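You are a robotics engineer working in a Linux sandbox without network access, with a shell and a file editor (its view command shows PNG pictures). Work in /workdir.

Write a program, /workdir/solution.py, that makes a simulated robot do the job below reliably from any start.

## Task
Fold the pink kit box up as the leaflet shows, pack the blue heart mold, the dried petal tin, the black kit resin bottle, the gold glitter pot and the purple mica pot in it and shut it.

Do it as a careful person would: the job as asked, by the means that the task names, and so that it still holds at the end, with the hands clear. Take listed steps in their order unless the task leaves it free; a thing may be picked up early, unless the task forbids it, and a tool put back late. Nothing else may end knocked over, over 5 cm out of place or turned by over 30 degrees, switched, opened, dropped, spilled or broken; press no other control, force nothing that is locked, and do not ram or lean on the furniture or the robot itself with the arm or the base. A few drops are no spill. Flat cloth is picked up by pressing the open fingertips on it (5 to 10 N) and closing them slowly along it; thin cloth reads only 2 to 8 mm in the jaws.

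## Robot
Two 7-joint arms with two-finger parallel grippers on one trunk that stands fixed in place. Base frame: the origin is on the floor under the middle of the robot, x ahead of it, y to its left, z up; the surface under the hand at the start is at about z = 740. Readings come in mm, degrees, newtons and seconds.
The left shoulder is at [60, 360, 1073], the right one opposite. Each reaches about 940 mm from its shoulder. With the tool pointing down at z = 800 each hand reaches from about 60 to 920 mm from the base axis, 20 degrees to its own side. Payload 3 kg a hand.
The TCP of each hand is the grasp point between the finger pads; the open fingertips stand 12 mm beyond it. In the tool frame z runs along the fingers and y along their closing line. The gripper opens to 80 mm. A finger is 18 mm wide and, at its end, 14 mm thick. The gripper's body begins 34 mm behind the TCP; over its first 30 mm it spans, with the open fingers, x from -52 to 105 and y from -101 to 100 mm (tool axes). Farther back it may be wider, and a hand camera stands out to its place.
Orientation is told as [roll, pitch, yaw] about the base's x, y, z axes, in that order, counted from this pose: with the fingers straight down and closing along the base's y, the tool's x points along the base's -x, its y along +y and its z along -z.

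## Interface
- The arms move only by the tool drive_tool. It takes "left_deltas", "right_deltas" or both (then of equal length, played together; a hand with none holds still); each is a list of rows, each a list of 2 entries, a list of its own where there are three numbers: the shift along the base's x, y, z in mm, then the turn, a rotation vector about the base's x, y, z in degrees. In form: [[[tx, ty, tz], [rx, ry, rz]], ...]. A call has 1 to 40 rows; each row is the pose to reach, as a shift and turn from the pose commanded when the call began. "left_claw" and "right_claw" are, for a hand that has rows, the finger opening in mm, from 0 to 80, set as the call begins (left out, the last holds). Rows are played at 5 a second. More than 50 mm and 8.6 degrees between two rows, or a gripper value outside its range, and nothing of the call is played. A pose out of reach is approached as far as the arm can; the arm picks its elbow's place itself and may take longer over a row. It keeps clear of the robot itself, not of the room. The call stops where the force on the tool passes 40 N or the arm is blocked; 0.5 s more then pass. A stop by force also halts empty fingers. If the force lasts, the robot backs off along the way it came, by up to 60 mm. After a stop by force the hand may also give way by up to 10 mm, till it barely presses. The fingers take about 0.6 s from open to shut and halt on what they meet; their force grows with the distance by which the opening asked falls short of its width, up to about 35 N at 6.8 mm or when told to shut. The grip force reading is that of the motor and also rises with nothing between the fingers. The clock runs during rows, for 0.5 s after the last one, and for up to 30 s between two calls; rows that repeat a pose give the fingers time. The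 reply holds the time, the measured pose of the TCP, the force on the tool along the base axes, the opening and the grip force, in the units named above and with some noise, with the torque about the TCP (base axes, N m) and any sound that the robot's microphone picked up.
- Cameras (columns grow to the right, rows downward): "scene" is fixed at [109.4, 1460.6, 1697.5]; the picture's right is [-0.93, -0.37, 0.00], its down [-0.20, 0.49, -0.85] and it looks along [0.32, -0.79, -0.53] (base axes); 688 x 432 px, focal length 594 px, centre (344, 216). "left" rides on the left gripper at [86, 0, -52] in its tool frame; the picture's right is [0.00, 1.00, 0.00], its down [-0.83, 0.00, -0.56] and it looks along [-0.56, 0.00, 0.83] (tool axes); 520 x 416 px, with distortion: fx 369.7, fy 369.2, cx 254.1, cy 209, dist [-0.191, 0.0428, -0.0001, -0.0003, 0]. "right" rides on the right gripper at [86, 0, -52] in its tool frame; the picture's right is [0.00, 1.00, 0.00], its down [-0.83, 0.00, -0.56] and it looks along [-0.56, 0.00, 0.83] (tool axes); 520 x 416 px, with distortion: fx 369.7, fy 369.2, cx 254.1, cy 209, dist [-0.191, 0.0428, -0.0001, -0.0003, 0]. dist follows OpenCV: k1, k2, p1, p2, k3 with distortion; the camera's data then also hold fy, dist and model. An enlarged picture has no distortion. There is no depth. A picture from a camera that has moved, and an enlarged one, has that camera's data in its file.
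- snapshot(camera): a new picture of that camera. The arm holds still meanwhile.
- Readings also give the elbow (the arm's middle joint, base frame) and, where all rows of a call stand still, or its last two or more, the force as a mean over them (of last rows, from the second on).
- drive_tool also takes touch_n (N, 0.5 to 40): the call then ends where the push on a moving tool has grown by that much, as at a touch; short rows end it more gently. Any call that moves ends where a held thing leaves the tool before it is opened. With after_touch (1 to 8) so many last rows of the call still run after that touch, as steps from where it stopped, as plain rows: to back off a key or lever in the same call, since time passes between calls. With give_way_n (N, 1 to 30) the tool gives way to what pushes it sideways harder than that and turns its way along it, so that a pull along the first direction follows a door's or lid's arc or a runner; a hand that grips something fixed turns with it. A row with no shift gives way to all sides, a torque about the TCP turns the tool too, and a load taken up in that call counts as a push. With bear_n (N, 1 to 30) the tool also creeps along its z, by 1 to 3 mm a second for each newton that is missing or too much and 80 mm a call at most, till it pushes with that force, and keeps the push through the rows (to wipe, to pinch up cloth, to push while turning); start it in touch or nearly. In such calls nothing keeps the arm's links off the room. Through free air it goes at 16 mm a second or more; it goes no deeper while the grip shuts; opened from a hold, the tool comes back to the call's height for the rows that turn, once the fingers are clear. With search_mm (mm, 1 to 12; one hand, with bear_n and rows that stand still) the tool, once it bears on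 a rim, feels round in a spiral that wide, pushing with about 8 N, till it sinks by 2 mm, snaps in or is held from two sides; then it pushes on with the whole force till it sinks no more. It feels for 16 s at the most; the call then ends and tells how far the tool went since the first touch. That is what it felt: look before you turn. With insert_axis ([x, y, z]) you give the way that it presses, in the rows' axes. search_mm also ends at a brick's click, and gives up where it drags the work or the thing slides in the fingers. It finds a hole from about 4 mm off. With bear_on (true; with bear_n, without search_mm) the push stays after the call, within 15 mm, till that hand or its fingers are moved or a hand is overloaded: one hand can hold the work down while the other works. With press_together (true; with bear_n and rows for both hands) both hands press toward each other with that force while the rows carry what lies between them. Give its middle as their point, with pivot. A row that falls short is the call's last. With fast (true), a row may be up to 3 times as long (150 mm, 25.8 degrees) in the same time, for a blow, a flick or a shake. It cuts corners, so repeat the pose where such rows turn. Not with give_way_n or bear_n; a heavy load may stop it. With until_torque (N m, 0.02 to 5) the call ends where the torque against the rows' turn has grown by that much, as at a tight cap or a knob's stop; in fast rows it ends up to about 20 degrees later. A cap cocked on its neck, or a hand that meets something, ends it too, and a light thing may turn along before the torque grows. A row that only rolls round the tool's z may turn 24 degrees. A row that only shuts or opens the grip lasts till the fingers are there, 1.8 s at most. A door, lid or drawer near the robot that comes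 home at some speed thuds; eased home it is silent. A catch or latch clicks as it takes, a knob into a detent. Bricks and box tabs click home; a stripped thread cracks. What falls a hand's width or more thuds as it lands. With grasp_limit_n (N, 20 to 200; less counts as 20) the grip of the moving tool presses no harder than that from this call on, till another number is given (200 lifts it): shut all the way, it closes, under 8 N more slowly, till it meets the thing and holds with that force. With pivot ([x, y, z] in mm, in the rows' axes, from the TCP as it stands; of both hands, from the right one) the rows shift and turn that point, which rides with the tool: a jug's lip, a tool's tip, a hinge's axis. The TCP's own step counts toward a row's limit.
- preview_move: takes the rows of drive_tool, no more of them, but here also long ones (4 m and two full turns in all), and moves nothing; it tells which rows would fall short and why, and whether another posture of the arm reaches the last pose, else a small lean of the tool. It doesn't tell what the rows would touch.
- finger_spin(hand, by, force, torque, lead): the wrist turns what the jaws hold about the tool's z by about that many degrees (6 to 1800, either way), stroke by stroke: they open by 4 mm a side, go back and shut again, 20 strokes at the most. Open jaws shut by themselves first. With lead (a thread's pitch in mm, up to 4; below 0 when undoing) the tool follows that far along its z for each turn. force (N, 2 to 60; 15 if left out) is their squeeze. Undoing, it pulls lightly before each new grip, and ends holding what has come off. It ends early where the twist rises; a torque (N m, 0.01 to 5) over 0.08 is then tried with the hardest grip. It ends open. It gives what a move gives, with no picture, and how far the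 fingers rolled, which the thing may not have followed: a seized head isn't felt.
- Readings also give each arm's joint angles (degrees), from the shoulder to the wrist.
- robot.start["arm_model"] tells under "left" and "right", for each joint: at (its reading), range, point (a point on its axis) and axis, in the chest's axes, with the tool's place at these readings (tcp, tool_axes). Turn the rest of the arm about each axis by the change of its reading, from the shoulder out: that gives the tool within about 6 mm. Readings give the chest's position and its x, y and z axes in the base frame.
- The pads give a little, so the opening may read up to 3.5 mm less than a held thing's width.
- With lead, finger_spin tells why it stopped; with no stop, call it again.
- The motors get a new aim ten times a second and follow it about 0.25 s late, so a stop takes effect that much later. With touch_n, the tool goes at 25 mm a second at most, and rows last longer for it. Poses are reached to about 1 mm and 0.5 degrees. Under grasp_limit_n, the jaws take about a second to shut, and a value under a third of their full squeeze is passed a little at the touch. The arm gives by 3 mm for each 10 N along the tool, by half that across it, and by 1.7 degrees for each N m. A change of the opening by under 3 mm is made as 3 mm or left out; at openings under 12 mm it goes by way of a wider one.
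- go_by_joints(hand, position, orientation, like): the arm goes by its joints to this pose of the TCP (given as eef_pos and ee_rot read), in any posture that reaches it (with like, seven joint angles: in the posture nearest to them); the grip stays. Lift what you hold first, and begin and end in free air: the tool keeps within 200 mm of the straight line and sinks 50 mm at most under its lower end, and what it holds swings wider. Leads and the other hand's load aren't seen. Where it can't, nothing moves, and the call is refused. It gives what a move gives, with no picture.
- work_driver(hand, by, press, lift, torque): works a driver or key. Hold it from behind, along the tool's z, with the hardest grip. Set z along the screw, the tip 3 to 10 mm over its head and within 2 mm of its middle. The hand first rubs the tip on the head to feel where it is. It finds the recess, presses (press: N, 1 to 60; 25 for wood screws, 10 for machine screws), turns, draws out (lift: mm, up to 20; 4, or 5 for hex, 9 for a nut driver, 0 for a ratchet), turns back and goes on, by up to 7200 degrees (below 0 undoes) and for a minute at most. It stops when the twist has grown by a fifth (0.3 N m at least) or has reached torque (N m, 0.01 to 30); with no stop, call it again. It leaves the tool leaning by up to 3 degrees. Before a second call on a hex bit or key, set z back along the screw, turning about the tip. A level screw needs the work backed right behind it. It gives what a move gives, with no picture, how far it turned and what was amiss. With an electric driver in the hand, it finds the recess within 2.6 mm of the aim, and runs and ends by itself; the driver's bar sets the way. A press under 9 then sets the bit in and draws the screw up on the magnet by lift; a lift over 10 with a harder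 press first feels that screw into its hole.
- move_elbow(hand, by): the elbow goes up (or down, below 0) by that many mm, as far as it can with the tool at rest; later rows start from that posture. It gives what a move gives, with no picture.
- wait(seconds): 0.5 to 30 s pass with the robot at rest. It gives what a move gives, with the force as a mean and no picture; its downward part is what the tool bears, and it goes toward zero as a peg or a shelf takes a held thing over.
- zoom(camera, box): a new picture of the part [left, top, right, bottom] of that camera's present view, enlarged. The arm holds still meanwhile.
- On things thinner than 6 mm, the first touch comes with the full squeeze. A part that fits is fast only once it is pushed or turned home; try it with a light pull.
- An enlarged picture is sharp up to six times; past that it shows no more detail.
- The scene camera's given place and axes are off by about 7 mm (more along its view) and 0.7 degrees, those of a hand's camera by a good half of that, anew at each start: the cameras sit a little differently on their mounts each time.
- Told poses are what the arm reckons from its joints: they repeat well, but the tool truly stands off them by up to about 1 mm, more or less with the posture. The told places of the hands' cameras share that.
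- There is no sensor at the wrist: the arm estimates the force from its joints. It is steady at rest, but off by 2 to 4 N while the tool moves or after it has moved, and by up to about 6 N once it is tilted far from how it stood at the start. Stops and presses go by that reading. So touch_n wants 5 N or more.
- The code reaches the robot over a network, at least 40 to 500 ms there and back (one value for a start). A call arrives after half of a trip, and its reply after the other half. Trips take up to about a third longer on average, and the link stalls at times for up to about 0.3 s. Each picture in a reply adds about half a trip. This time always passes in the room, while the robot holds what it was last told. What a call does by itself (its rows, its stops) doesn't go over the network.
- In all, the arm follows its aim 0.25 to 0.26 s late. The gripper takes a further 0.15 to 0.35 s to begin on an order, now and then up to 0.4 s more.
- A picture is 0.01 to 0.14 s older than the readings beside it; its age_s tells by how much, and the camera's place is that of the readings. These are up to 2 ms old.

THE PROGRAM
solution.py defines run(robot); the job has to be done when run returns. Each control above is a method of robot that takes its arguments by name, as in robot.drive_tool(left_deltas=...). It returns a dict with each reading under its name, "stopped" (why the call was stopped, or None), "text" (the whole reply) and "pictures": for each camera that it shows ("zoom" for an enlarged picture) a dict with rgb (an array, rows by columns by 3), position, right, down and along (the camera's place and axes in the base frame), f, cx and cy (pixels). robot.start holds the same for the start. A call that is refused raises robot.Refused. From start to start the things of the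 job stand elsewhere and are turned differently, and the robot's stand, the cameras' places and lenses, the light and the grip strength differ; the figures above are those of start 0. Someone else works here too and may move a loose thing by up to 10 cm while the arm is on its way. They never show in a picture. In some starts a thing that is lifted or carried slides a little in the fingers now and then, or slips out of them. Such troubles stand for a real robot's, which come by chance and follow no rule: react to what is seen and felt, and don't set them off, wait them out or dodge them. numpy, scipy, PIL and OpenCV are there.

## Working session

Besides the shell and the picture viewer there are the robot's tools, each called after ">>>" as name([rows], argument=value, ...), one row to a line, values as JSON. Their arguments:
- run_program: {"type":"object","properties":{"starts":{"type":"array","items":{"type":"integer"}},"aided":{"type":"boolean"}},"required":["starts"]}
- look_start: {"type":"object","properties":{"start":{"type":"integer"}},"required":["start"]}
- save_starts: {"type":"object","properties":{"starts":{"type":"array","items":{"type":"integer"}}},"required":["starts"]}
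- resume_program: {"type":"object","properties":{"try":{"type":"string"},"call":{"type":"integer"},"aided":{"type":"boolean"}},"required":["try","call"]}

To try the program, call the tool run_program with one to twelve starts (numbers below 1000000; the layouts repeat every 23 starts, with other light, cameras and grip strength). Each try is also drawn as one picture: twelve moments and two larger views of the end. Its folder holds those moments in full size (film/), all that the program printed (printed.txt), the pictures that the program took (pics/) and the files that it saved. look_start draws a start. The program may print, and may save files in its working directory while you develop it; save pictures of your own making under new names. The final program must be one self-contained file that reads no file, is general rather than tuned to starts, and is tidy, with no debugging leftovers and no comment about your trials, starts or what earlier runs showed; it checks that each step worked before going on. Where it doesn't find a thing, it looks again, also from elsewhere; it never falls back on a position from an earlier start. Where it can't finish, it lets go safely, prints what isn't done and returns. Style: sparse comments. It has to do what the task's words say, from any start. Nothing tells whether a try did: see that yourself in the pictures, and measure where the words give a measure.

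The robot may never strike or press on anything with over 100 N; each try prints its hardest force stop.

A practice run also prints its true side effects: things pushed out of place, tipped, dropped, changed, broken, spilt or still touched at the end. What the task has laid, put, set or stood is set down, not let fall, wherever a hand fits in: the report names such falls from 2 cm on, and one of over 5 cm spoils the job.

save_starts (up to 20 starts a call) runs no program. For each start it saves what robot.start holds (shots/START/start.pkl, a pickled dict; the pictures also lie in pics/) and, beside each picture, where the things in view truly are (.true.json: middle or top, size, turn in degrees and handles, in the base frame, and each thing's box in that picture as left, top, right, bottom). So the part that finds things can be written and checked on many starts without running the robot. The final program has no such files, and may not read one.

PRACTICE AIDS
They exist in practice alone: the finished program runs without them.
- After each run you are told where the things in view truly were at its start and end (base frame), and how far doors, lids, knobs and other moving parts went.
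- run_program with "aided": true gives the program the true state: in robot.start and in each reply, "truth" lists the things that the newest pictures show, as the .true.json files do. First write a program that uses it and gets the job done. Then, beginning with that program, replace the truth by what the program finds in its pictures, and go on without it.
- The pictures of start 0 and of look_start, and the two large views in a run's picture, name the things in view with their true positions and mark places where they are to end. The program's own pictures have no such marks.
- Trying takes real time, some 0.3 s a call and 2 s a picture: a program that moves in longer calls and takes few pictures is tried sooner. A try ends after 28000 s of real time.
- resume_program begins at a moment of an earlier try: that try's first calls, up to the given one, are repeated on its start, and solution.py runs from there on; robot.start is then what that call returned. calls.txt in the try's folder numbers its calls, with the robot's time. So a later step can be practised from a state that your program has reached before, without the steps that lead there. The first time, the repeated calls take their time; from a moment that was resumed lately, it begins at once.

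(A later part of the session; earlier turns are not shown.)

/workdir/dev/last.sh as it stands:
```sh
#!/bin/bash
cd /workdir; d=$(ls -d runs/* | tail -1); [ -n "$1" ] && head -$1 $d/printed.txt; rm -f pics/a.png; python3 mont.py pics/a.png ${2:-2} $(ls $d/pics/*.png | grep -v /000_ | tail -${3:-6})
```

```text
truly, at the start (base frame, mm): pink kit box middle [640.0, 183.0, 741.0], turned -6.0 degrees; blue heart mold middle [793.0, -162.0, 757.0], turned -76.0 degrees; pink kit box inside top [640.0, 184.0, 743.0], turned -6.0 degrees; dried petal tin middle [671.0, -206.0, 757.0], turned -68.0 degrees; black kit resin bottle middle [760.0, -84.0, 758.0], turned -67.0 degrees; gold glitter pot middle [675.0, -114.0, 759.0], turned -61.0 degrees; purple mica pot middle [597.0, -148.0, 759.0], turned -79.0 degrees; pink kit box left side middle [522.0, 196.0, 741.0], turned to 0.0 degrees (shut 90.0, open 0.0); pink kit box back wall middle [652.0, 295.0, 741.0], turned to -0.0 degrees (shut 90.0, open 0.0); pink kit box left back ear middle [535.0, 307.0, 741.0], turned to 0.0 degrees (shut 90.0, open 0.0); pink kit box front wall middle [627.0, 70.0, 741.0], turned to -0.0 degrees (shut 90.0, open 0.0); pink kit box right side middle [757.0, 170.0, 741.0], turned to 0.0 degrees (shut 90.0, open 0.0); kit goods board middle [694.0, -152.0, 744.0], turned -71.0 degrees; pink kit box left front ear middle [510.0, 84.0, 741.0], turned to -0.0 degrees (shut 90.0, open 0.0); pink kit box wall top middle [624.0, 40.0, 741.0], turned to -0.0 degrees (shut 90.0, open 0.0); pink kit box right back ear middle [769.0, 282.0, 741.0], turned to 0.0 degrees (shut 90.0, open 0.0)
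truly, at the end (base frame, mm): pink kit box middle [605.0, 86.0, 741.0], turned -8.0 degrees; pink kit box wall top middle [593.0, 4.0, 794.0], turned to 94.2 degrees (shut 90.0, open 0.0); pink kit box front wall middle [593.0, 0.0, 768.0], turned to 89.5 degrees (shut 90.0, open 0.0); pink kit box lid flap middle [594.0, 12.0, 770.0], turned to 86.7 degrees (shut 90.0, open 0.0); pink kit box inner wall middle [594.0, 7.0, 768.0], turned to 85.0 degrees (shut 90.0, open 0.0); pink kit box back wall middle [617.0, 173.0, 768.0], turned to 87.7 degrees (shut 90.0, open 0.0); pink kit box left lid wing middle [522.0, 102.0, 773.0], turned to 95.8 degrees (shut 90.0, open 0.0); pink kit box left side middle [515.0, 99.0, 768.0], turned to 90.4 degrees (shut 90.0, open 0.0); pink kit box lid middle [606.0, 93.0, 793.0], turned to 93.1 degrees (shut 90.0, open 0.0); kit goods board middle [694.0, -152.0, 744.0], turned -71.0 degrees; pink kit box right side middle [696.0, 73.0, 768.0], turned to 89.9 degrees (shut 90.0, open 0.0)
truly, parts that move: pink kit box left side turns from 90 (shut) to 0 (open) degrees: 0 at the start, 0 to 160 on the way, 90.4 at the end; pink kit box back wall turns from 90 (shut) to 0 (open) degrees: -0 at the start, -0.5 to 90.5 on the way, 87.7 at the end; pink kit box left back ear turns from 90 (shut) to 0 (open) degrees: 0 at the start, -74.7 to 171.7 on the way, 89.5 at the end; pink kit box front wall turns from 90 (shut) to 0 (open) degrees: -0 at the start, -0 to 90.5 on the way, 89.5 at the end; pink kit box right side turns from 90 (shut) to 0 (open) degrees: 0 at the start, 0 to 159.7 on the way, 89.9 at the end; pink kit box left front ear turns from 90 (shut) to 0 (open) degrees: -0 at the start, -74.8 to 157.6 on the way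, 89.6 at the end; pink kit box wall top turns from 90 (shut) to 0 (open) degrees: -0 at the start, -0 to 137.6 on the way, 94.2 at the end; pink kit box right back ear turns from 90 (shut) to 0 (open) degrees: 0 at the start, -73.7 to 169.9 on the way, 89.5 at the end

start 144: the program ran to its end; ended at 669 s after 278 calls; force stops 0; side effects: none; picture: runs/073_start144/film.png
truly, at the start (base frame, mm): pink kit box middle [674.0, 184.0, 741.0], turned 4.0 degrees; blue heart mold middle [799.0, -171.0, 757.0], turned -84.0 degrees; pink kit box inside top [674.0, 186.0, 743.0], turned 4.0 degrees; dried petal tin middle [671.0, -196.0, 757.0], turned -76.0 degrees; black kit resin bottle middle [778.0, -88.0, 758.0], turned -75.0 degrees; gold glitter pot middle [689.0, -105.0, 759.0], turned -69.0 degrees; purple mica pot middle [607.0, -128.0, 759.0], turned -87.0 degrees; pink kit box left side middle [556.0, 175.0, 741.0], turned to 0.0 degrees (shut 90.0, open 0.0); pink kit box left front ear middle [565.0, 63.0, 741.0], turned to -0.0 degrees (shut 90.0, open 0.0); pink kit box left back ear middle [548.0, 288.0, 741.0], turned to 0.0 degrees (shut 90.0, open 0.0); pink kit box front wall middle [682.0, 71.0, 741.0], turned to -0.0 degrees (shut 90.0, open 0.0); pink kit box back wall middle [666.0, 297.0, 741.0], turned to -0.0 degrees (shut 90.0, open 0.0); pink kit box wall top middle [685.0, 41.0, 741.0], turned to -0.0 degrees (shut 90.0, open 0.0); kit goods board middle [702.0, -146.0, 744.0], turned -79.0 degrees; pink kit box inner wall middle [687.0, 12.0, 741.0], turned to -0.0 degrees (shut 90.0, open 0.0); pink kit box right side middle [792.0, 193.0, 741.0], turned to 0.0 degrees (shut 90.0, open 0.0)
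truly, at the end (base frame, mm): pink kit box middle [607.0, 82.0, 741.0], turned -8.0 degrees; pink kit box wall top middle [595.0, -1.0, 794.0], turned to 91.0 degrees (shut 90.0, open 0.0); pink kit box front wall middle [595.0, -4.0, 768.0], turned to 89.5 degrees (shut 90.0, open 0.0); pink kit box lid flap middle [597.0, 7.0, 770.0], turned to 86.7 degrees (shut 90.0, open 0.0); pink kit box inner wall middle [596.0, 3.0, 768.0], turned to 88.2 degrees (shut 90.0, open 0.0); pink kit box back wall middle [619.0, 169.0, 768.0], turned to 87.7 degrees (shut 90.0, open 0.0); pink kit box left lid wing middle [523.0, 98.0, 773.0], turned to 94.6 degrees (shut 90.0, open 0.0); pink kit box left side middle [516.0, 95.0, 768.0], turned to 89.4 degrees (shut 90.0, open 0.0); pink kit box lid middle [608.0, 89.0, 793.0], turned to 93.1 degrees (shut 90.0, open 0.0); kit goods board middle [702.0, -146.0, 744.0], turned -79.0 degrees; pink kit box right side middle [698.0, 69.0, 768.0], turned to 89.4 degrees (shut 90.0, open 0.0); kit box leaflet middle [1010.0, 236.0, 873.0], turned -90.0 degrees
truly, parts that move: pink kit box left side turns from 90 (shut) to 0 (open) degrees: 0 at the start, 0 to 159.9 on the way, 89.4 at the end; pink kit box left front ear turns from 90 (shut) to 0 (open) degrees: -0 at the start, -74.3 to 157 on the way, 89.6 at the end; pink kit box left back ear turns from 90 (shut) to 0 (open) degrees: 0 at the start, -74.3 to 172 on the way, 89.5 at the end; pink kit box front wall turns from 90 (shut) to 0 (open) degrees: -0 at the start, -0 to 90.5 on the way, 89.5 at the end; pink kit box back wall turns from 90 (shut) to 0 (open) degrees: -0 at the start, -0.5 to 90.5 on the way, 87.7 at the end; pink kit box wall top turns from 90 (shut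) to 0 (open) degrees: -0 at the start, -0 to 134.5 on the way, 91 at the end; pink kit box inner wall turns from 90 (shut) to 0 (open) degrees: -0 at the start, -0.9 to 106.3 on the way, 88.2 at the end; pink kit box right side turns from 90 (shut) to 0 (open) degrees: 0 at the start, 0 to 159.1 on the way, 89.4 at the end

start 145: the program ran to its end; ended at 675 s after 289 calls; force stops 0; side effects: none; picture: runs/073_start145/film.png
truly, at the start (base frame, mm): pink kit box middle [624.0, 202.0, 741.0], turned 15.0 degrees; blue heart mold middle [760.0, -177.0, 757.0], turned -88.0 degrees; pink kit box inside top [624.0, 204.0, 743.0], turned 15.0 degrees; dried petal tin middle [631.0, -192.0, 757.0], turned -80.0 degrees; black kit resin bottle middle [745.0, -93.0, 758.0], turned -79.0 degrees; gold glitter pot middle [656.0, -104.0, 759.0], turned -73.0 degrees; purple mica pot middle [572.0, -119.0, 759.0], turned -91.0 degrees; pink kit box left side middle [510.0, 172.0, 741.0], turned to 0.0 degrees (shut 90.0, open 0.0); pink kit box left front ear middle [539.0, 63.0, 741.0], turned to -0.0 degrees (shut 90.0, open 0.0); pink kit box left back ear middle [481.0, 281.0, 741.0], turned to 0.0 degrees (shut 90.0, open 0.0); pink kit box front wall middle [653.0, 93.0, 741.0], turned to -0.0 degrees (shut 90.0, open 0.0); pink kit box back wall middle [595.0, 312.0, 741.0], turned to -0.0 degrees (shut 90.0, open 0.0); kit goods board middle [665.0, -145.0, 744.0], turned -83.0 degrees; pink kit box wall top middle [661.0, 64.0, 741.0], turned to -0.0 degrees (shut 90.0, open 0.0); pink kit box inner wall middle [669.0, 36.0, 741.0], turned to -0.0 degrees (shut 90.0, open 0.0); pink kit box left lid wing middle [462.0, 392.0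, 741.0], turned to 0.0 degrees (shut 90.0, open 0.0)
truly, at the end (base frame, mm): pink kit box middle [608.0, 85.0, 741.0], turned -8.0 degrees; pink kit box wall top middle [596.0, 2.0, 794.0], turned to 91.7 degrees (shut 90.0, open 0.0); pink kit box front wall middle [596.0, -1.0, 768.0], turned to 89.5 degrees (shut 90.0, open 0.0); pink kit box lid flap middle [598.0, 10.0, 771.0], turned to 86.9 degrees (shut 90.0, open 0.0); pink kit box inner wall middle [597.0, 6.0, 768.0], turned to 87.5 degrees (shut 90.0, open 0.0); pink kit box back wall middle [620.0, 172.0, 768.0], turned to 87.7 degrees (shut 90.0, open 0.0); pink kit box left lid wing middle [524.0, 101.0, 773.0], turned to 94.3 degrees (shut 90.0, open 0.0); pink kit box left side middle [517.0, 98.0, 768.0], turned to 89.4 degrees (shut 90.0, open 0.0); pink kit box lid middle [609.0, 92.0, 794.0], turned to 92.8 degrees (shut 90.0, open 0.0); kit goods board middle [665.0, -145.0, 744.0], turned -83.0 degrees; pink kit box right side middle [699.0, 72.0, 768.0], turned to 89.4 degrees (shut 90.0, open 0.0); kit box leaflet middle [997.0, 186.0, 873.0], turned -97.0 degrees
truly, parts that move: pink kit box left side turns from 90 (shut) to 0 (open) degrees: 0 at the start, 0 to 158.3 on the way, 89.4 at the end; pink kit box left front ear turns from 90 (shut) to 0 (open) degrees: -0 at the start, -70.3 to 157.3 on the way, 89.6 at the end; pink kit box left back ear turns from 90 (shut) to 0 (open) degrees: 0 at the start, -70.2 to 171.7 on the way, 89.5 at the end; pink kit box front wall turns from 90 (shut) to 0 (open) degrees: -0 at the start, -0 to 90.5 on the way, 89.5 at the end; pink kit box back wall turns from 90 (shut) to 0 (open) degrees: -0 at the start, -0.4 to 90.5 on the way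, 87.7 at the end; pink kit box wall top turns from 90 (shut) to 0 (open) degrees: -0 at the start, -0 to 134.9 on the way, 91.7 at the end; pink kit box inner wall turns from 90 (shut) to 0 (open) degrees: -0 at the start, -2 to 107.3 on the way, 87.5 at the end; pink kit box left lid wing turns from 90 (shut) to 0 (open) degrees: 0 at the start, 0 to 172 on the way, 94.3 at the end

start 146: the program ran to its end; ended at 837 s after 324 calls; force stops 0; side effects: none; picture: runs/073_start146/film.png
truly, at the start (base frame, mm): pink kit box middle [652.0, 160.0, 741.0], turned -31.0 degrees; blue heart mold middle [786.0, -189.0, 757.0], turned -89.0 degrees; pink kit box inside top [653.0, 162.0, 743.0], turned -31.0 degrees; dried petal tin middle [657.0, -202.0, 757.0], turned -81.0 degrees; black kit resin bottle middle [772.0, -105.0, 758.0], turned -80.0 degrees; gold glitter pot middle [682.0, -114.0, 759.0], turned -74.0 degrees; purple mica pot middle [599.0, -129.0, 759.0], turned -92.0 degrees; pink kit box left side middle [551.0, 222.0, 741.0], turned to 0.0 degrees (shut 90.0, open 0.0); pink kit box left back ear middle [610.0, 318.0, 741.0], turned to 0.0 degrees (shut 90.0, open 0.0); pink kit box left front ear middle [493.0, 126.0, 741.0], turned to -0.0 degrees (shut 90.0, open 0.0); pink kit box back wall middle [711.0, 257.0, 741.0], turned to -0.0 degrees (shut 90.0, open 0.0); pink kit box front wall middle [593.0, 64.0, 741.0], turned to -0.0 degrees (shut 90.0, open 0.0); kit goods board middle [692.0, -156.0, 744.0], turned -84.0 degrees; pink kit box wall top middle [578.0, 38.0, 741.0], turned to -0.0 degrees (shut 90.0, open 0.0); pink kit box inner wall middle [562.0, 13.0, 741.0], turned to -0.0 degrees (shut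 90.0, open 0.0); pink kit box right side middle [753.0, 99.0, 741.0], turned to 0.0 degrees (shut 90.0, open 0.0)
truly, at the end (base frame, mm): pink kit box middle [588.0, 127.0, 741.0], turned -8.0 degrees; pink kit box wall top middle [576.0, 45.0, 794.0], turned to 94.1 degrees (shut 90.0, open 0.0); pink kit box lid flap middle [577.0, 53.0, 774.0], turned to 87.7 degrees (shut 90.0, open 0.0); pink kit box front wall middle [575.0, 41.0, 768.0], turned to 89.5 degrees (shut 90.0, open 0.0); pink kit box inner wall middle [576.0, 49.0, 768.0], turned to 85.2 degrees (shut 90.0, open 0.0); pink kit box back wall middle [601.0, 214.0, 768.0], turned to 87.6 degrees (shut 90.0, open 0.0); pink kit box left lid wing middle [504.0, 143.0, 775.0], turned to 95.7 degrees (shut 90.0, open 0.0); pink kit box lid middle [589.0, 134.0, 795.0], turned to 92.0 degrees (shut 90.0, open 0.0); pink kit box left side middle [497.0, 141.0, 768.0], turned to 89.7 degrees (shut 90.0, open 0.0); pink kit box right side middle [678.0, 114.0, 768.0], turned to 89.7 degrees (shut 90.0, open 0.0); kit goods board middle [692.0, -156.0, 744.0], turned -84.0 degrees
truly, parts that move: pink kit box left side turns from 90 (shut) to 0 (open) degrees: 0 at the start, 0 to 160.3 on the way, 89.7 at the end; pink kit box left back ear turns from 90 (shut) to 0 (open) degrees: 0 at the start, -75.8 to 171.4 on the way, 89.5 at the end; pink kit box left front ear turns from 90 (shut) to 0 (open) degrees: -0 at the start, -75.8 to 156.5 on the way, 89.6 at the end; pink kit box back wall turns from 90 (shut) to 0 (open) degrees: -0 at the start, -0.4 to 90.5 on the way, 87.6 at the end; pink kit box front wall turns from 90 (shut) to 0 (open) degrees: -0 at the start, -0 to 90.5 on the way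, 89.5 at the end; pink kit box wall top turns from 90 (shut) to 0 (open) degrees: -0 at the start, -0 to 134.6 on the way, 94.1 at the end; pink kit box inner wall turns from 90 (shut) to 0 (open) degrees: -0 at the start, -1.5 to 109 on the way, 85.2 at the end; pink kit box right side turns from 90 (shut) to 0 (open) degrees: 0 at the start, 0 to 159.7 on the way, 89.7 at the end
The blue heart mold slipped out of the fingers.
The dried petal tin slipped out of the fingers.

start 147: the program ran to its end; ended at 652 s after 278 calls; force stops 0; side effects: none; picture: runs/073_start147/film.png
truly, at the start (base frame, mm): pink kit box middle [670.0, 193.0, 741.0], turned 31.0 degrees; blue heart mold middle [800.0, -147.0, 757.0], turned -68.0 degrees; pink kit box inside top [669.0, 195.0, 743.0], turned 31.0 degrees; dried petal tin middle [685.0, -206.0, 757.0], turned -60.0 degrees; black kit resin bottle middle [757.0, -74.0, 758.0], turned -59.0 degrees; gold glitter pot middle [677.0, -115.0, 759.0], turned -53.0 degrees; purple mica pot middle [604.0, -159.0, 759.0], turned -71.0 degrees; pink kit box left side middle [569.0, 133.0, 741.0], turned to 0.0 degrees (shut 90.0, open 0.0); pink kit box left back ear middle [511.0, 229.0, 741.0], turned to 0.0 degrees (shut 90.0, open 0.0); pink kit box left front ear middle [627.0, 36.0, 741.0], turned to -0.0 degrees (shut 90.0, open 0.0); pink kit box back wall middle [612.0, 291.0, 741.0], turned to -0.0 degrees (shut 90.0, open 0.0); pink kit box left lid wing middle [463.0, 331.0, 741.0], turned to 0.0 degrees (shut 90.0, open 0.0); pink kit box front wall middle [728.0, 96.0, 741.0], turned to -0.0 degrees (shut 90.0, open 0.0); pink kit box lid middle [557.0, 383.0, 741.0], turned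 to -0.0 degrees (shut 90.0, open 0.0); pink kit box wall top middle [744.0, 70.0, 741.0], turned to -0.0 degrees (shut 90.0, open 0.0); kit goods board middle [700.0, -150.0, 744.0], turned -63.0 degrees
truly, at the end (base frame, mm): pink kit box middle [610.0, 85.0, 741.0], turned -7.0 degrees; pink kit box wall top middle [599.0, 2.0, 795.0], turned to 89.9 degrees (shut 90.0, open 0.0); pink kit box lid flap middle [601.0, 10.0, 773.0], turned to 87.6 degrees (shut 90.0, open 0.0); pink kit box front wall middle [599.0, -1.0, 768.0], turned to 89.5 degrees (shut 90.0, open 0.0); pink kit box inner wall middle [600.0, 6.0, 768.0], turned to 89.3 degrees (shut 90.0, open 0.0); pink kit box back wall middle [621.0, 172.0, 768.0], turned to 87.6 degrees (shut 90.0, open 0.0); pink kit box left lid wing middle [526.0, 99.0, 774.0], turned to 93.9 degrees (shut 90.0, open 0.0); pink kit box left side middle [519.0, 96.0, 768.0], turned to 89.2 degrees (shut 90.0, open 0.0); pink kit box lid middle [611.0, 92.0, 795.0], turned to 92.0 degrees (shut 90.0, open 0.0); kit goods board middle [700.0, -150.0, 744.0], turned -63.0 degrees; pink kit box right side middle [701.0, 73.0, 768.0], turned to 89.2 degrees (shut 90.0, open 0.0)
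truly, parts that move: pink kit box left side turns from 90 (shut) to 0 (open) degrees: 0 at the start, 0 to 158.7 on the way, 89.2 at the end; pink kit box left back ear turns from 90 (shut) to 0 (open) degrees: 0 at the start, -70.7 to 172 on the way, 89.4 at the end; pink kit box left front ear turns from 90 (shut) to 0 (open) degrees: -0 at the start, -70.7 to 157.6 on the way, 89.6 at the end; pink kit box back wall turns from 90 (shut) to 0 (open) degrees: -0 at the start, -0.4 to 90.5 on the way, 87.6 at the end; pink kit box left lid wing turns from 90 (shut) to 0 (open) degrees: 0 at the start, 0 to 172 on the way, 93.9 at the end; pink kit box front wall turns from 90 (shut) to 0 (open) degrees: -0 at the start, -0 to 90.5 on the way, 89.5 at the end; pink kit box lid turns from 90 (shut) to 0 (open) degrees: -0 at the start, -1 to 92 on the way, 92 at the end; pink kit box wall top turns from 90 (shut) to 0 (open) degrees: -0 at the start, -0 to 120.1 on the way, 89.9 at the end

start 148: the program ran to its end; ended at 723 s after 288 calls; force stops 1, the hardest at 40 N; side effects: none; picture: runs/073_start148/film.png
truly, at the start (base frame, mm): pink kit box middle [637.0, 213.0, 741.0], turned 0.0 degrees; blue heart mold middle [782.0, -201.0, 757.0], turned -103.0 degrees; pink kit box inside top [637.0, 215.0, 743.0], turned 0.0 degrees; dried petal tin middle [654.0, -182.0, 757.0], turned -95.0 degrees; black kit resin bottle middle [790.0, -116.0, 758.0], turned -94.0 degrees; gold glitter pot middle [701.0, -103.0, 759.0], turned -88.0 degrees; purple mica pot middle [616.0, -97.0, 759.0], turned -106.0 degrees; pink kit box back wall middle [637.0, 327.0, 741.0], turned to -0.0 degrees (shut 90.0, open 0.0); pink kit box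 left side middle [519.0, 214.0, 741.0], turned to 0.0 degrees (shut 90.0, open 0.0); pink kit box right side middle [755.0, 213.0, 741.0], turned to 0.0 degrees (shut 90.0, open 0.0); pink kit box left back ear middle [519.0, 326.0, 741.0], turned to 0.0 degrees (shut 90.0, open 0.0); pink kit box right back ear middle [755.0, 326.0, 741.0], turned to 0.0 degrees (shut 90.0, open 0.0); pink kit box front wall middle [637.0, 100.0, 741.0], turned to -0.0 degrees (shut 90.0, open 0.0); pink kit box wall top middle [637.0, 70.0, 741.0], turned to -0.0 degrees (shut 90.0, open 0.0); kit goods board middle [700.0, -146.0, 744.0], turned -98.0 degrees; pink kit box lid middle [637.0, 435.0, 741.0], turned to 0.0 degrees (shut 90.0, open 0.0)
truly, at the end (base frame, mm): pink kit box middle [606.0, 85.0, 741.0], turned -8.0 degrees; pink kit box wall top middle [595.0, 3.0, 794.0], turned to 93.3 degrees (shut 90.0, open 0.0); pink kit box front wall middle [594.0, -1.0, 768.0], turned to 89.5 degrees (shut 90.0, open 0.0); pink kit box lid flap middle [596.0, 11.0, 771.0], turned to 86.9 degrees (shut 90.0, open 0.0); pink kit box inner wall middle [595.0, 6.0, 768.0], turned to 86.0 degrees (shut 90.0, open 0.0); pink kit box back wall middle [618.0, 172.0, 768.0], turned to 87.7 degrees (shut 90.0, open 0.0); pink kit box left lid wing middle [522.0, 101.0, 773.0], turned to 94.8 degrees (shut 90.0, open 0.0); pink kit box left side middle [516.0, 98.0, 768.0], turned to 89.7 degrees (shut 90.0, open 0.0); pink kit box lid middle [607.0, 92.0, 794.0], turned to 92.8 degrees (shut 90.0, open 0.0); kit goods board middle [700.0, -146.0, 744.0], turned -98.0 degrees; pink kit box right side middle [697.0, 73.0, 768.0], turned to 89.8 degrees (shut 90.0, open 0.0)
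truly, parts that move: pink kit box back wall turns from 90 (shut) to 0 (open) degrees: -0 at the start, -0.4 to 90.5 on the way, 87.7 at the end; pink kit box left side turns from 90 (shut) to 0 (open) degrees: 0 at the start, 0 to 159.6 on the way, 89.7 at the end; pink kit box right side turns from 90 (shut) to 0 (open) degrees: 0 at the start, 0 to 159.6 on the way, 89.8 at the end; pink kit box left back ear turns from 90 (shut) to 0 (open) degrees: 0 at the start, -73.7 to 171.9 on the way, 89.5 at the end; pink kit box right back ear turns from 90 (shut) to 0 (open) degrees: 0 at the start, -73.7 to 170.8 on the way, 89.5 at the end; pink kit box front wall turns from 90 (shut) to 0 (open) degrees: -0 at the start, -0 to 90.5 on the way, 89.5 at the end; pink kit box wall top turns from 90 (shut) to 0 (open) degrees: -0 at the start, -0 to 133.4 on the way, 93.3 at the end; pink kit box lid turns from 90 (shut) to 0 (open) degrees: 0 at the start, -0.9 to 92.8 on the way, 92.8 at the end
Stopped while raising a side wall: stopped in row 5 (right hand): the force on the tool passed its limit at 40 N (the readings are from after the stop); the commanded pose is now the measured one

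start 149: the program ran to its end; ended at 721 s after 306 calls; force stops 0; side effects: none; picture: runs/073_start149/film.png
truly, at the start (base frame, mm): pink kit box middle [636.0, 217.0, 741.0], turned 12.0 degrees; blue heart mold middle [779.0, -188.0, 757.0], turned -93.0 degrees; pink kit box inside top [636.0, 219.0, 743.0], turned 12.0 degrees; dried petal tin middle [649.0, -194.0, 757.0], turned -85.0 degrees; black kit resin bottle middle [771.0, -103.0, 758.0], turned -84.0 degrees; gold glitter pot middle [681.0, -107.0, 759.0], turned -78.0 degrees; purple mica pot middle [596.0, -117.0, 759.0], turned -96.0 degrees; pink kit box left side middle [520.0, 192.0, 741.0], turned to 0.0 degrees (shut 90.0, open 0.0); pink kit box left back ear middle [497.0, 302.0, 741.0], turned to 0.0 degrees (shut 90.0, open 0.0); kit goods board middle [688.0, -149.0, 744.0], turned -88.0 degrees; pink kit box back wall middle [612.0, 328.0, 741.0], turned to -0.0 degrees (shut 90.0, open 0.0); pink kit box left front ear middle [544.0, 82.0, 741.0], turned to -0.0 degrees (shut 90.0, open 0.0); pink kit box left lid wing middle [483.0, 414.0, 741.0], turned to 0.0 degrees (shut 90.0, open 0.0); pink kit box lid middle [589.0, 433.0, 741.0], turned to 0.0 degrees (shut 90.0, open 0.0); pink kit box front wall middle [660.0, 106.0, 741.0], turned to -0.0 degrees (shut 90.0, open 0.0); pink kit box wall top middle [666.0, 77.0, 741.0], turned to -0.0 degrees (shut 90.0, open 0.0)
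truly, at the end (base frame, mm): pink kit box middle [591.0, 127.0, 741.0], turned -9.0 degrees; pink kit box wall top middle [577.0, 45.0, 794.0], turned to 94.3 degrees (shut 90.0, open 0.0); pink kit box front wall middle [577.0, 41.0, 768.0], turned to 89.5 degrees (shut 90.0, open 0.0); pink kit box lid flap middle [579.0, 53.0, 771.0], turned to 87.0 degrees (shut 90.0, open 0.0); pink kit box inner wall middle [578.0, 49.0, 768.0], turned to 84.9 degrees (shut 90.0, open 0.0); pink kit box back wall middle [605.0, 214.0, 768.0], turned to 87.6 degrees (shut 90.0, open 0.0); pink kit box left back ear middle [543.0, 220.0, 768.0], turned to 89.5 degrees (shut 90.0, open 0.0); pink kit box left lid wing middle [507.0, 145.0, 773.0], turned to 94.7 degrees (shut 90.0, open 0.0); pink kit box lid middle [592.0, 134.0, 794.0], turned to 92.7 degrees (shut 90.0, open 0.0); pink kit box left side middle [500.0, 142.0, 768.0], turned to 89.7 degrees (shut 90.0, open 0.0); pink kit box right side middle [681.0, 112.0, 768.0], turned to 89.7 degrees (shut 90.0, open 0.0); kit goods board middle [688.0, -145.0, 744.0], turned -87.0 degrees
truly, parts that move: pink kit box left side turns from 90 (shut) to 0 (open) degrees: 0 at the start, 0 to 159.6 on the way, 89.7 at the end; pink kit box left back ear turns from 90 (shut) to 0 (open) degrees: 0 at the start, -73.4 to 171.1 on the way, 89.5 at the end; pink kit box back wall turns from 90 (shut) to 0 (open) degrees: -0 at the start, -0.5 to 90.5 on the way, 87.6 at the end; pink kit box left front ear turns from 90 (shut) to 0 (open) degrees: -0 at the start, -73.4 to 156.3 on the way, 89.6 at the end; pink kit box left lid wing turns from 90 (shut) to 0 (open) degrees: 0 at the start, 0 to 172 on the way, 94.7 at the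 end; pink kit box lid turns from 90 (shut) to 0 (open) degrees: 0 at the start, -1.1 to 92.7 on the way, 92.7 at the end; pink kit box front wall turns from 90 (shut) to 0 (open) degrees: -0 at the start, -0 to 90.5 on the way, 89.5 at the end; pink kit box wall top turns from 90 (shut) to 0 (open) degrees: -0 at the start, -0 to 134.4 on the way, 94.3 at the end
The black kit resin bottle slipped out of the fingers.

start 150: the program ran to its end; ended at 633 s after 278 calls; force stops 0; side effects: none; picture: runs/073_start150/film.png
truly, at the start (base frame, mm): pink kit box middle [617.0, 198.0, 741.0], turned -15.0 degrees; blue heart mold middle [748.0, -191.0, 757.0], turned -96.0 degrees; pink kit box inside top [618.0, 200.0, 743.0], turned -15.0 degrees; dried petal tin middle [618.0, -190.0, 757.0], turned -88.0 degrees; black kit resin bottle middle [744.0, -106.0, 758.0], turned -87.0 degrees; gold glitter pot middle [654.0, -105.0, 759.0], turned -81.0 degrees; purple mica pot middle [569.0, -110.0, 759.0], turned -99.0 degrees; pink kit box left side middle [503.0, 229.0, 741.0], turned to -0.0 degrees (shut 90.0, open 0.0); pink kit box left back ear middle [533.0, 337.0, 741.0], turned to 0.0 degrees (shut 90.0, open 0.0); pink kit box left front ear middle [474.0, 120.0, 741.0], turned to -0.0 degrees (shut 90.0, open 0.0); pink kit box back wall middle [647.0, 308.0, 741.0], turned to -0.0 degrees (shut 90.0, open 0.0); pink kit box front wall middle [588.0, 89.0, 741.0], turned to -0.0 degrees (shut 90.0, open 0.0); pink kit box wall top middle [580.0, 60.0, 741.0], turned to -0.0 degrees (shut 90.0, open 0.0); pink kit box left lid wing middle [572.0, 443.0, 741.0], turned to 0.0 degrees (shut 90.0, open 0.0); pink kit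 box inner wall middle [573.0, 31.0, 741.0], turned to -0.0 degrees (shut 90.0, open 0.0); pink kit box right side middle [732.0, 168.0, 741.0], turned to 0.0 degrees (shut 90.0, open 0.0)
truly, at the end (base frame, mm): pink kit box middle [607.0, 84.0, 741.0], turned -8.0 degrees; pink kit box wall top middle [596.0, 1.0, 794.0], turned to 91.6 degrees (shut 90.0, open 0.0); pink kit box front wall middle [596.0, -3.0, 768.0], turned to 89.5 degrees (shut 90.0, open 0.0); pink kit box lid flap middle [597.0, 9.0, 771.0], turned to 87.0 degrees (shut 90.0, open 0.0); pink kit box inner wall middle [597.0, 5.0, 768.0], turned to 87.6 degrees (shut 90.0, open 0.0); pink kit box back wall middle [619.0, 170.0, 768.0], turned to 87.7 degrees (shut 90.0, open 0.0); pink kit box left lid wing middle [523.0, 99.0, 773.0], turned to 93.7 degrees (shut 90.0, open 0.0); pink kit box left side middle [516.0, 96.0, 768.0], turned to 89.4 degrees (shut 90.0, open 0.0); pink kit box lid middle [608.0, 91.0, 794.0], turned to 92.7 degrees (shut 90.0, open 0.0); kit goods board middle [659.0, -147.0, 744.0], turned -91.0 degrees; pink kit box right lid wing middle [692.0, 76.0, 773.0], turned to 95.1 degrees (shut 90.0, open 0.0); pink kit box right side middle [698.0, 71.0, 768.0], turned to 89.4 degrees (shut 90.0, open 0.0); kit box leaflet middle [998.0, 192.0, 873.0], turned -96.0 degrees
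truly, parts that move: pink kit box left side turns from 90 (shut) to 0 (open) degrees: -0 at the start, -0 to 159.9 on the way, 89.4 at the end; pink kit box left back ear turns from 90 (shut) to 0 (open) degrees: 0 at the start, -74.5 to 172 on the way, 89.5 at the end; pink kit box left front ear turns from 90 (shut) to 0 (open) degrees: -0 at the start, -74.5 to 155.7 on the way, 89.6 at the end; pink kit box back wall turns from 90 (shut) to 0 (open) degrees: -0 at the start, -0.4 to 90.5 on the way, 87.7 at the end; pink kit box front wall turns from 90 (shut) to 0 (open) degrees: -0 at the start, -0 to 90.5 on the way, 89.5 at the end; pink kit box wall top turns from 90 (shut) to 0 (open) degrees: -0 at the start, -0 to 134.4 on the way, 91.6 at the end; pink kit box left lid wing turns from 90 (shut) to 0 (open) degrees: 0 at the start, 0 to 172 on the way, 93.7 at the end; pink kit box inner wall turns from 90 (shut) to 0 (open) degrees: -0 at the start, -1.4 to 106 on the way, 87.6 at the end

start 151: the program ran to its end; ended at 649 s after 285 calls; force stops 0; side effects: none; picture: runs/073_start151/film.png
truly, at the start (base frame, mm): pink kit box middle [593.0, 173.0, 741.0], turned 4.0 degrees; blue heart mold middle [779.0, -196.0, 757.0], turned -93.0 degrees; pink kit box inside top [593.0, 175.0, 743.0], turned 4.0 degrees; dried petal tin middle [649.0, -200.0, 757.0], turned -85.0 degrees; black kit resin bottle middle [772.0, -111.0, 758.0], turned -84.0 degrees; gold glitter pot middle [682.0, -114.0, 759.0], turned -78.0 degrees; purple mica pot middle [597.0, -123.0, 759.0], turned -96.0 degrees; pink kit box right side middle [711.0, 182.0, 741.0], turned to 0.0 degrees (shut 90.0, open 0.0); pink kit box front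 wall middle [602.0, 60.0, 741.0], turned to -0.0 degrees (shut 90.0, open 0.0); pink kit box right front ear middle [720.0, 70.0, 741.0], turned to -0.0 degrees (shut 90.0, open 0.0); pink kit box back wall middle [585.0, 286.0, 741.0], turned to -0.0 degrees (shut 90.0, open 0.0); pink kit box right back ear middle [702.0, 294.0, 741.0], turned to 0.0 degrees (shut 90.0, open 0.0); pink kit box wall top middle [605.0, 30.0, 741.0], turned to -0.0 degrees (shut 90.0, open 0.0); pink kit box left side middle [476.0, 164.0, 741.0], turned to -0.0 degrees (shut 90.0, open 0.0); pink kit box inner wall middle [607.0, 1.0, 741.0], turned to -0.0 degrees (shut 90.0, open 0.0); kit goods board middle [688.0, -156.0, 744.0], turned -88.0 degrees
truly, at the end (base frame, mm): pink kit box middle [605.0, 84.0, 741.0], turned -7.0 degrees; pink kit box wall top middle [595.0, 1.0, 794.0], turned to 93.0 degrees (shut 90.0, open 0.0); pink kit box front wall middle [594.0, -2.0, 768.0], turned to 89.5 degrees (shut 90.0, open 0.0); pink kit box inner wall middle [595.0, 5.0, 768.0], turned to 86.2 degrees (shut 90.0, open 0.0); pink kit box lid flap middle [596.0, 10.0, 770.0], turned to 86.4 degrees (shut 90.0, open 0.0); pink kit box back wall middle [616.0, 171.0, 768.0], turned to 87.7 degrees (shut 90.0, open 0.0); pink kit box left lid wing middle [521.0, 99.0, 772.0], turned to 94.0 degrees (shut 90.0, open 0.0); pink kit box left side middle [514.0, 96.0, 768.0], turned to 89.6 degrees (shut 90.0, open 0.0); pink kit box lid middle [606.0, 91.0, 793.0], turned to 93.3 degrees (shut 90.0, open 0.0); kit goods board middle [688.0, -156.0, 744.0], turned -88.0 degrees; pink kit box right lid wing middle [690.0, 77.0, 772.0], turned to 94.7 degrees (shut 90.0, open 0.0);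 pink kit box right side middle [696.0, 72.0, 768.0], turned to 89.5 degrees (shut 90.0, open 0.0); kit box leaflet middle [1016.0, 233.0, 873.0], turned -81.0 degrees
truly, parts that move: pink kit box right side turns from 90 (shut) to 0 (open) degrees: 0 at the start, 0 to 159.5 on the way, 89.5 at the end; pink kit box front wall turns from 90 (shut) to 0 (open) degrees: -0 at the start, -0 to 90.5 on the way, 89.5 at the end; pink kit box right front ear turns from 90 (shut) to 0 (open) degrees: -0 at the start, -73.4 to 157.9 on the way, 89.6 at the end; pink kit box back wall turns from 90 (shut) to 0 (open) degrees: -0 at the start, -0.5 to 90.5 on the way, 87.7 at the end; pink kit box right back ear turns from 90 (shut) to 0 (open) degrees: 0 at the start, -73.4 to 171 on the way, 89.5 at the end; pink kit box wall top turns from 90 (shut) to 0 (open) degrees: -0 at the start, -0 to 133.2 on the way, 93 at the end; pink kit box left side turns from 90 (shut) to 0 (open) degrees: -0 at the start, -0 to 159.8 on the way, 89.6 at the end; pink kit box inner wall turns from 90 (shut) to 0 (open) degrees: -0 at the start, -0.7 to 98.9 on the way, 86.2 at the end
```

```bash
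cd /workdir; ls runs/073_start146 runs/073_start146/film; ls runs/073_start146/pics | tail -12; tail -32 runs/073_start20/calls.txt | cut -c1-120
```

```text
runs/073_start146:
calls.txt
film
film.png
pics
printed.txt
solution.py

runs/073_start146/film:
00_0s.png
01_25s.png
02_62s.png
03_86s.png
04_139s.png
05_181s.png
06_270s.png
07_340s.png
08_474s.png
09_592s.png
10_774s.png
11_837s.png
340_right.json
340_right.png
351_right.json
351_right.png
353_left.json
353_left.png
354_right.json
354_right.png
373_left.json
373_left.png
374_right.json
374_right.png
267 617.7 s drive_tool
268 620.4 s drive_tool
269 622.2 s drive_tool
270 626.2 s drive_tool
271 630.6 s drive_tool
272 632.0 s drive_tool
273 633.5 s drive_tool
274 635.0 s drive_tool
275 638.8 s drive_tool
276 638.9 s snapshot
277 642.5 s drive_tool
278 642.5 s snapshot
279 642.6 s snapshot
280 646.5 s drive_tool
281 650.4 s drive_tool
282 654.8 s drive_tool
283 657.9 s drive_tool
284 660.1 s drive_tool
285 661.6 s drive_tool
286 663.8 s drive_tool
287 665.4 s drive_tool
288 667.3 s drive_tool
289 671.5 s drive_tool
290 673.0 s drive_tool
291 675.2 s drive_tool
292 677.4 s drive_tool
293 678.5 s drive_tool
294 679.4 s drive_tool
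295 682.8 s drive_tool
296 685.3 s go_by_joints
297 685.4 s snapshot
298 685.5 s snapshot
```

```bash
cd /workdir; cat > dev/verify.py <<'E'
# verify.py RUN start... : last look into the box + last film frame per try
import sys,glob,cv2,numpy as np,os
run=sys.argv[1]; tiles=[]
for s in sys.argv[2:]:
    d=f'runs/{run}_start{s}'
    names=sorted(os.path.basename(p) for p in glob.glob(d+'/pics/*.png'))
    nums={int(n.split('_')[0]):n for n in names}
    lone=[n for k,n in nums.items() if 'right' in n and 'left' not in nums.get(k-1,'')]
    a=cv2.imread(f'{d}/pics/{lone[-1]}')[40:380,90:430]
    b=cv2.imread(f'{d}/pics/{names[-1]}')[40:380,60:400]
    t=cv2.resize(np.hstack([a,b]),None,fx=.72,fy=.72,interpolation=cv2.INTER_AREA)
    cv2.putText(t,s,(4,18),0,.6,(0,255,255),2); tiles.append(t)
while len(tiles)%3: tiles.append(tiles[0]*0)
cv2.imwrite('pics/verify.png',np.vstack([np.hstack(tiles[i:i+3]) for i in range(0,len(tiles),3)]))
E
python3 dev/verify.py 073 20 21 22 143 144 145 146 147 148 149 150 151
```

```text
(no output)
```

View /workdir/pics/verify.png

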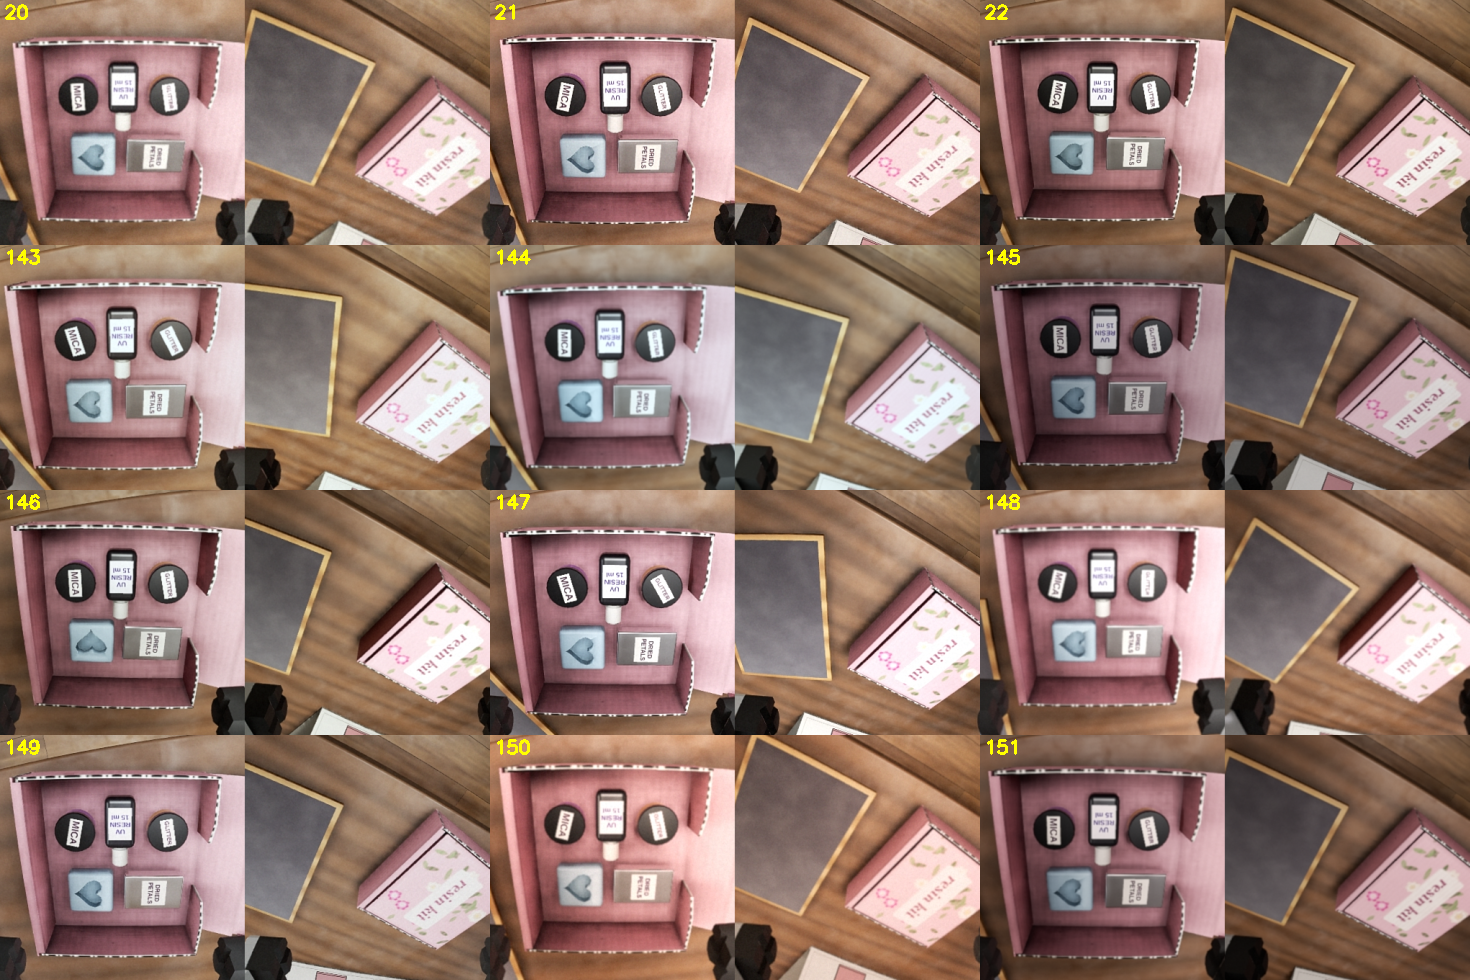

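View /workdir/runs/073_start146/film.png

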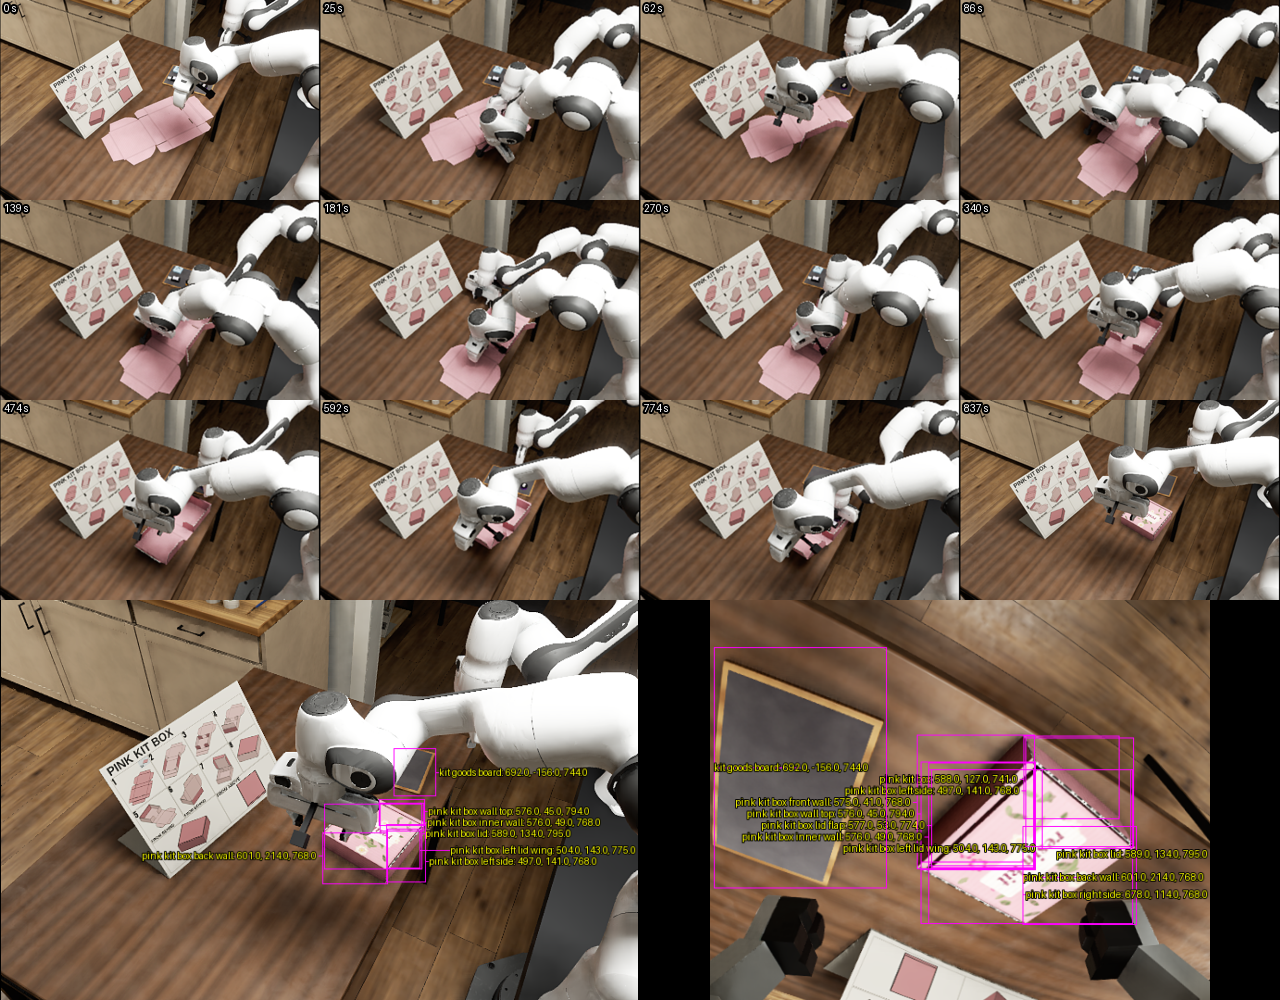

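```bash
cd /workdir; cp solution.py src_073_solution.py; cp -r src src_073; ls runs | head -8; ls runs/001*/pics 2>/dev/null | head
```

```text
002_start1
003_start0
004_start0
005_start0
006_start0
007_start0
008_start0
009_start0
```

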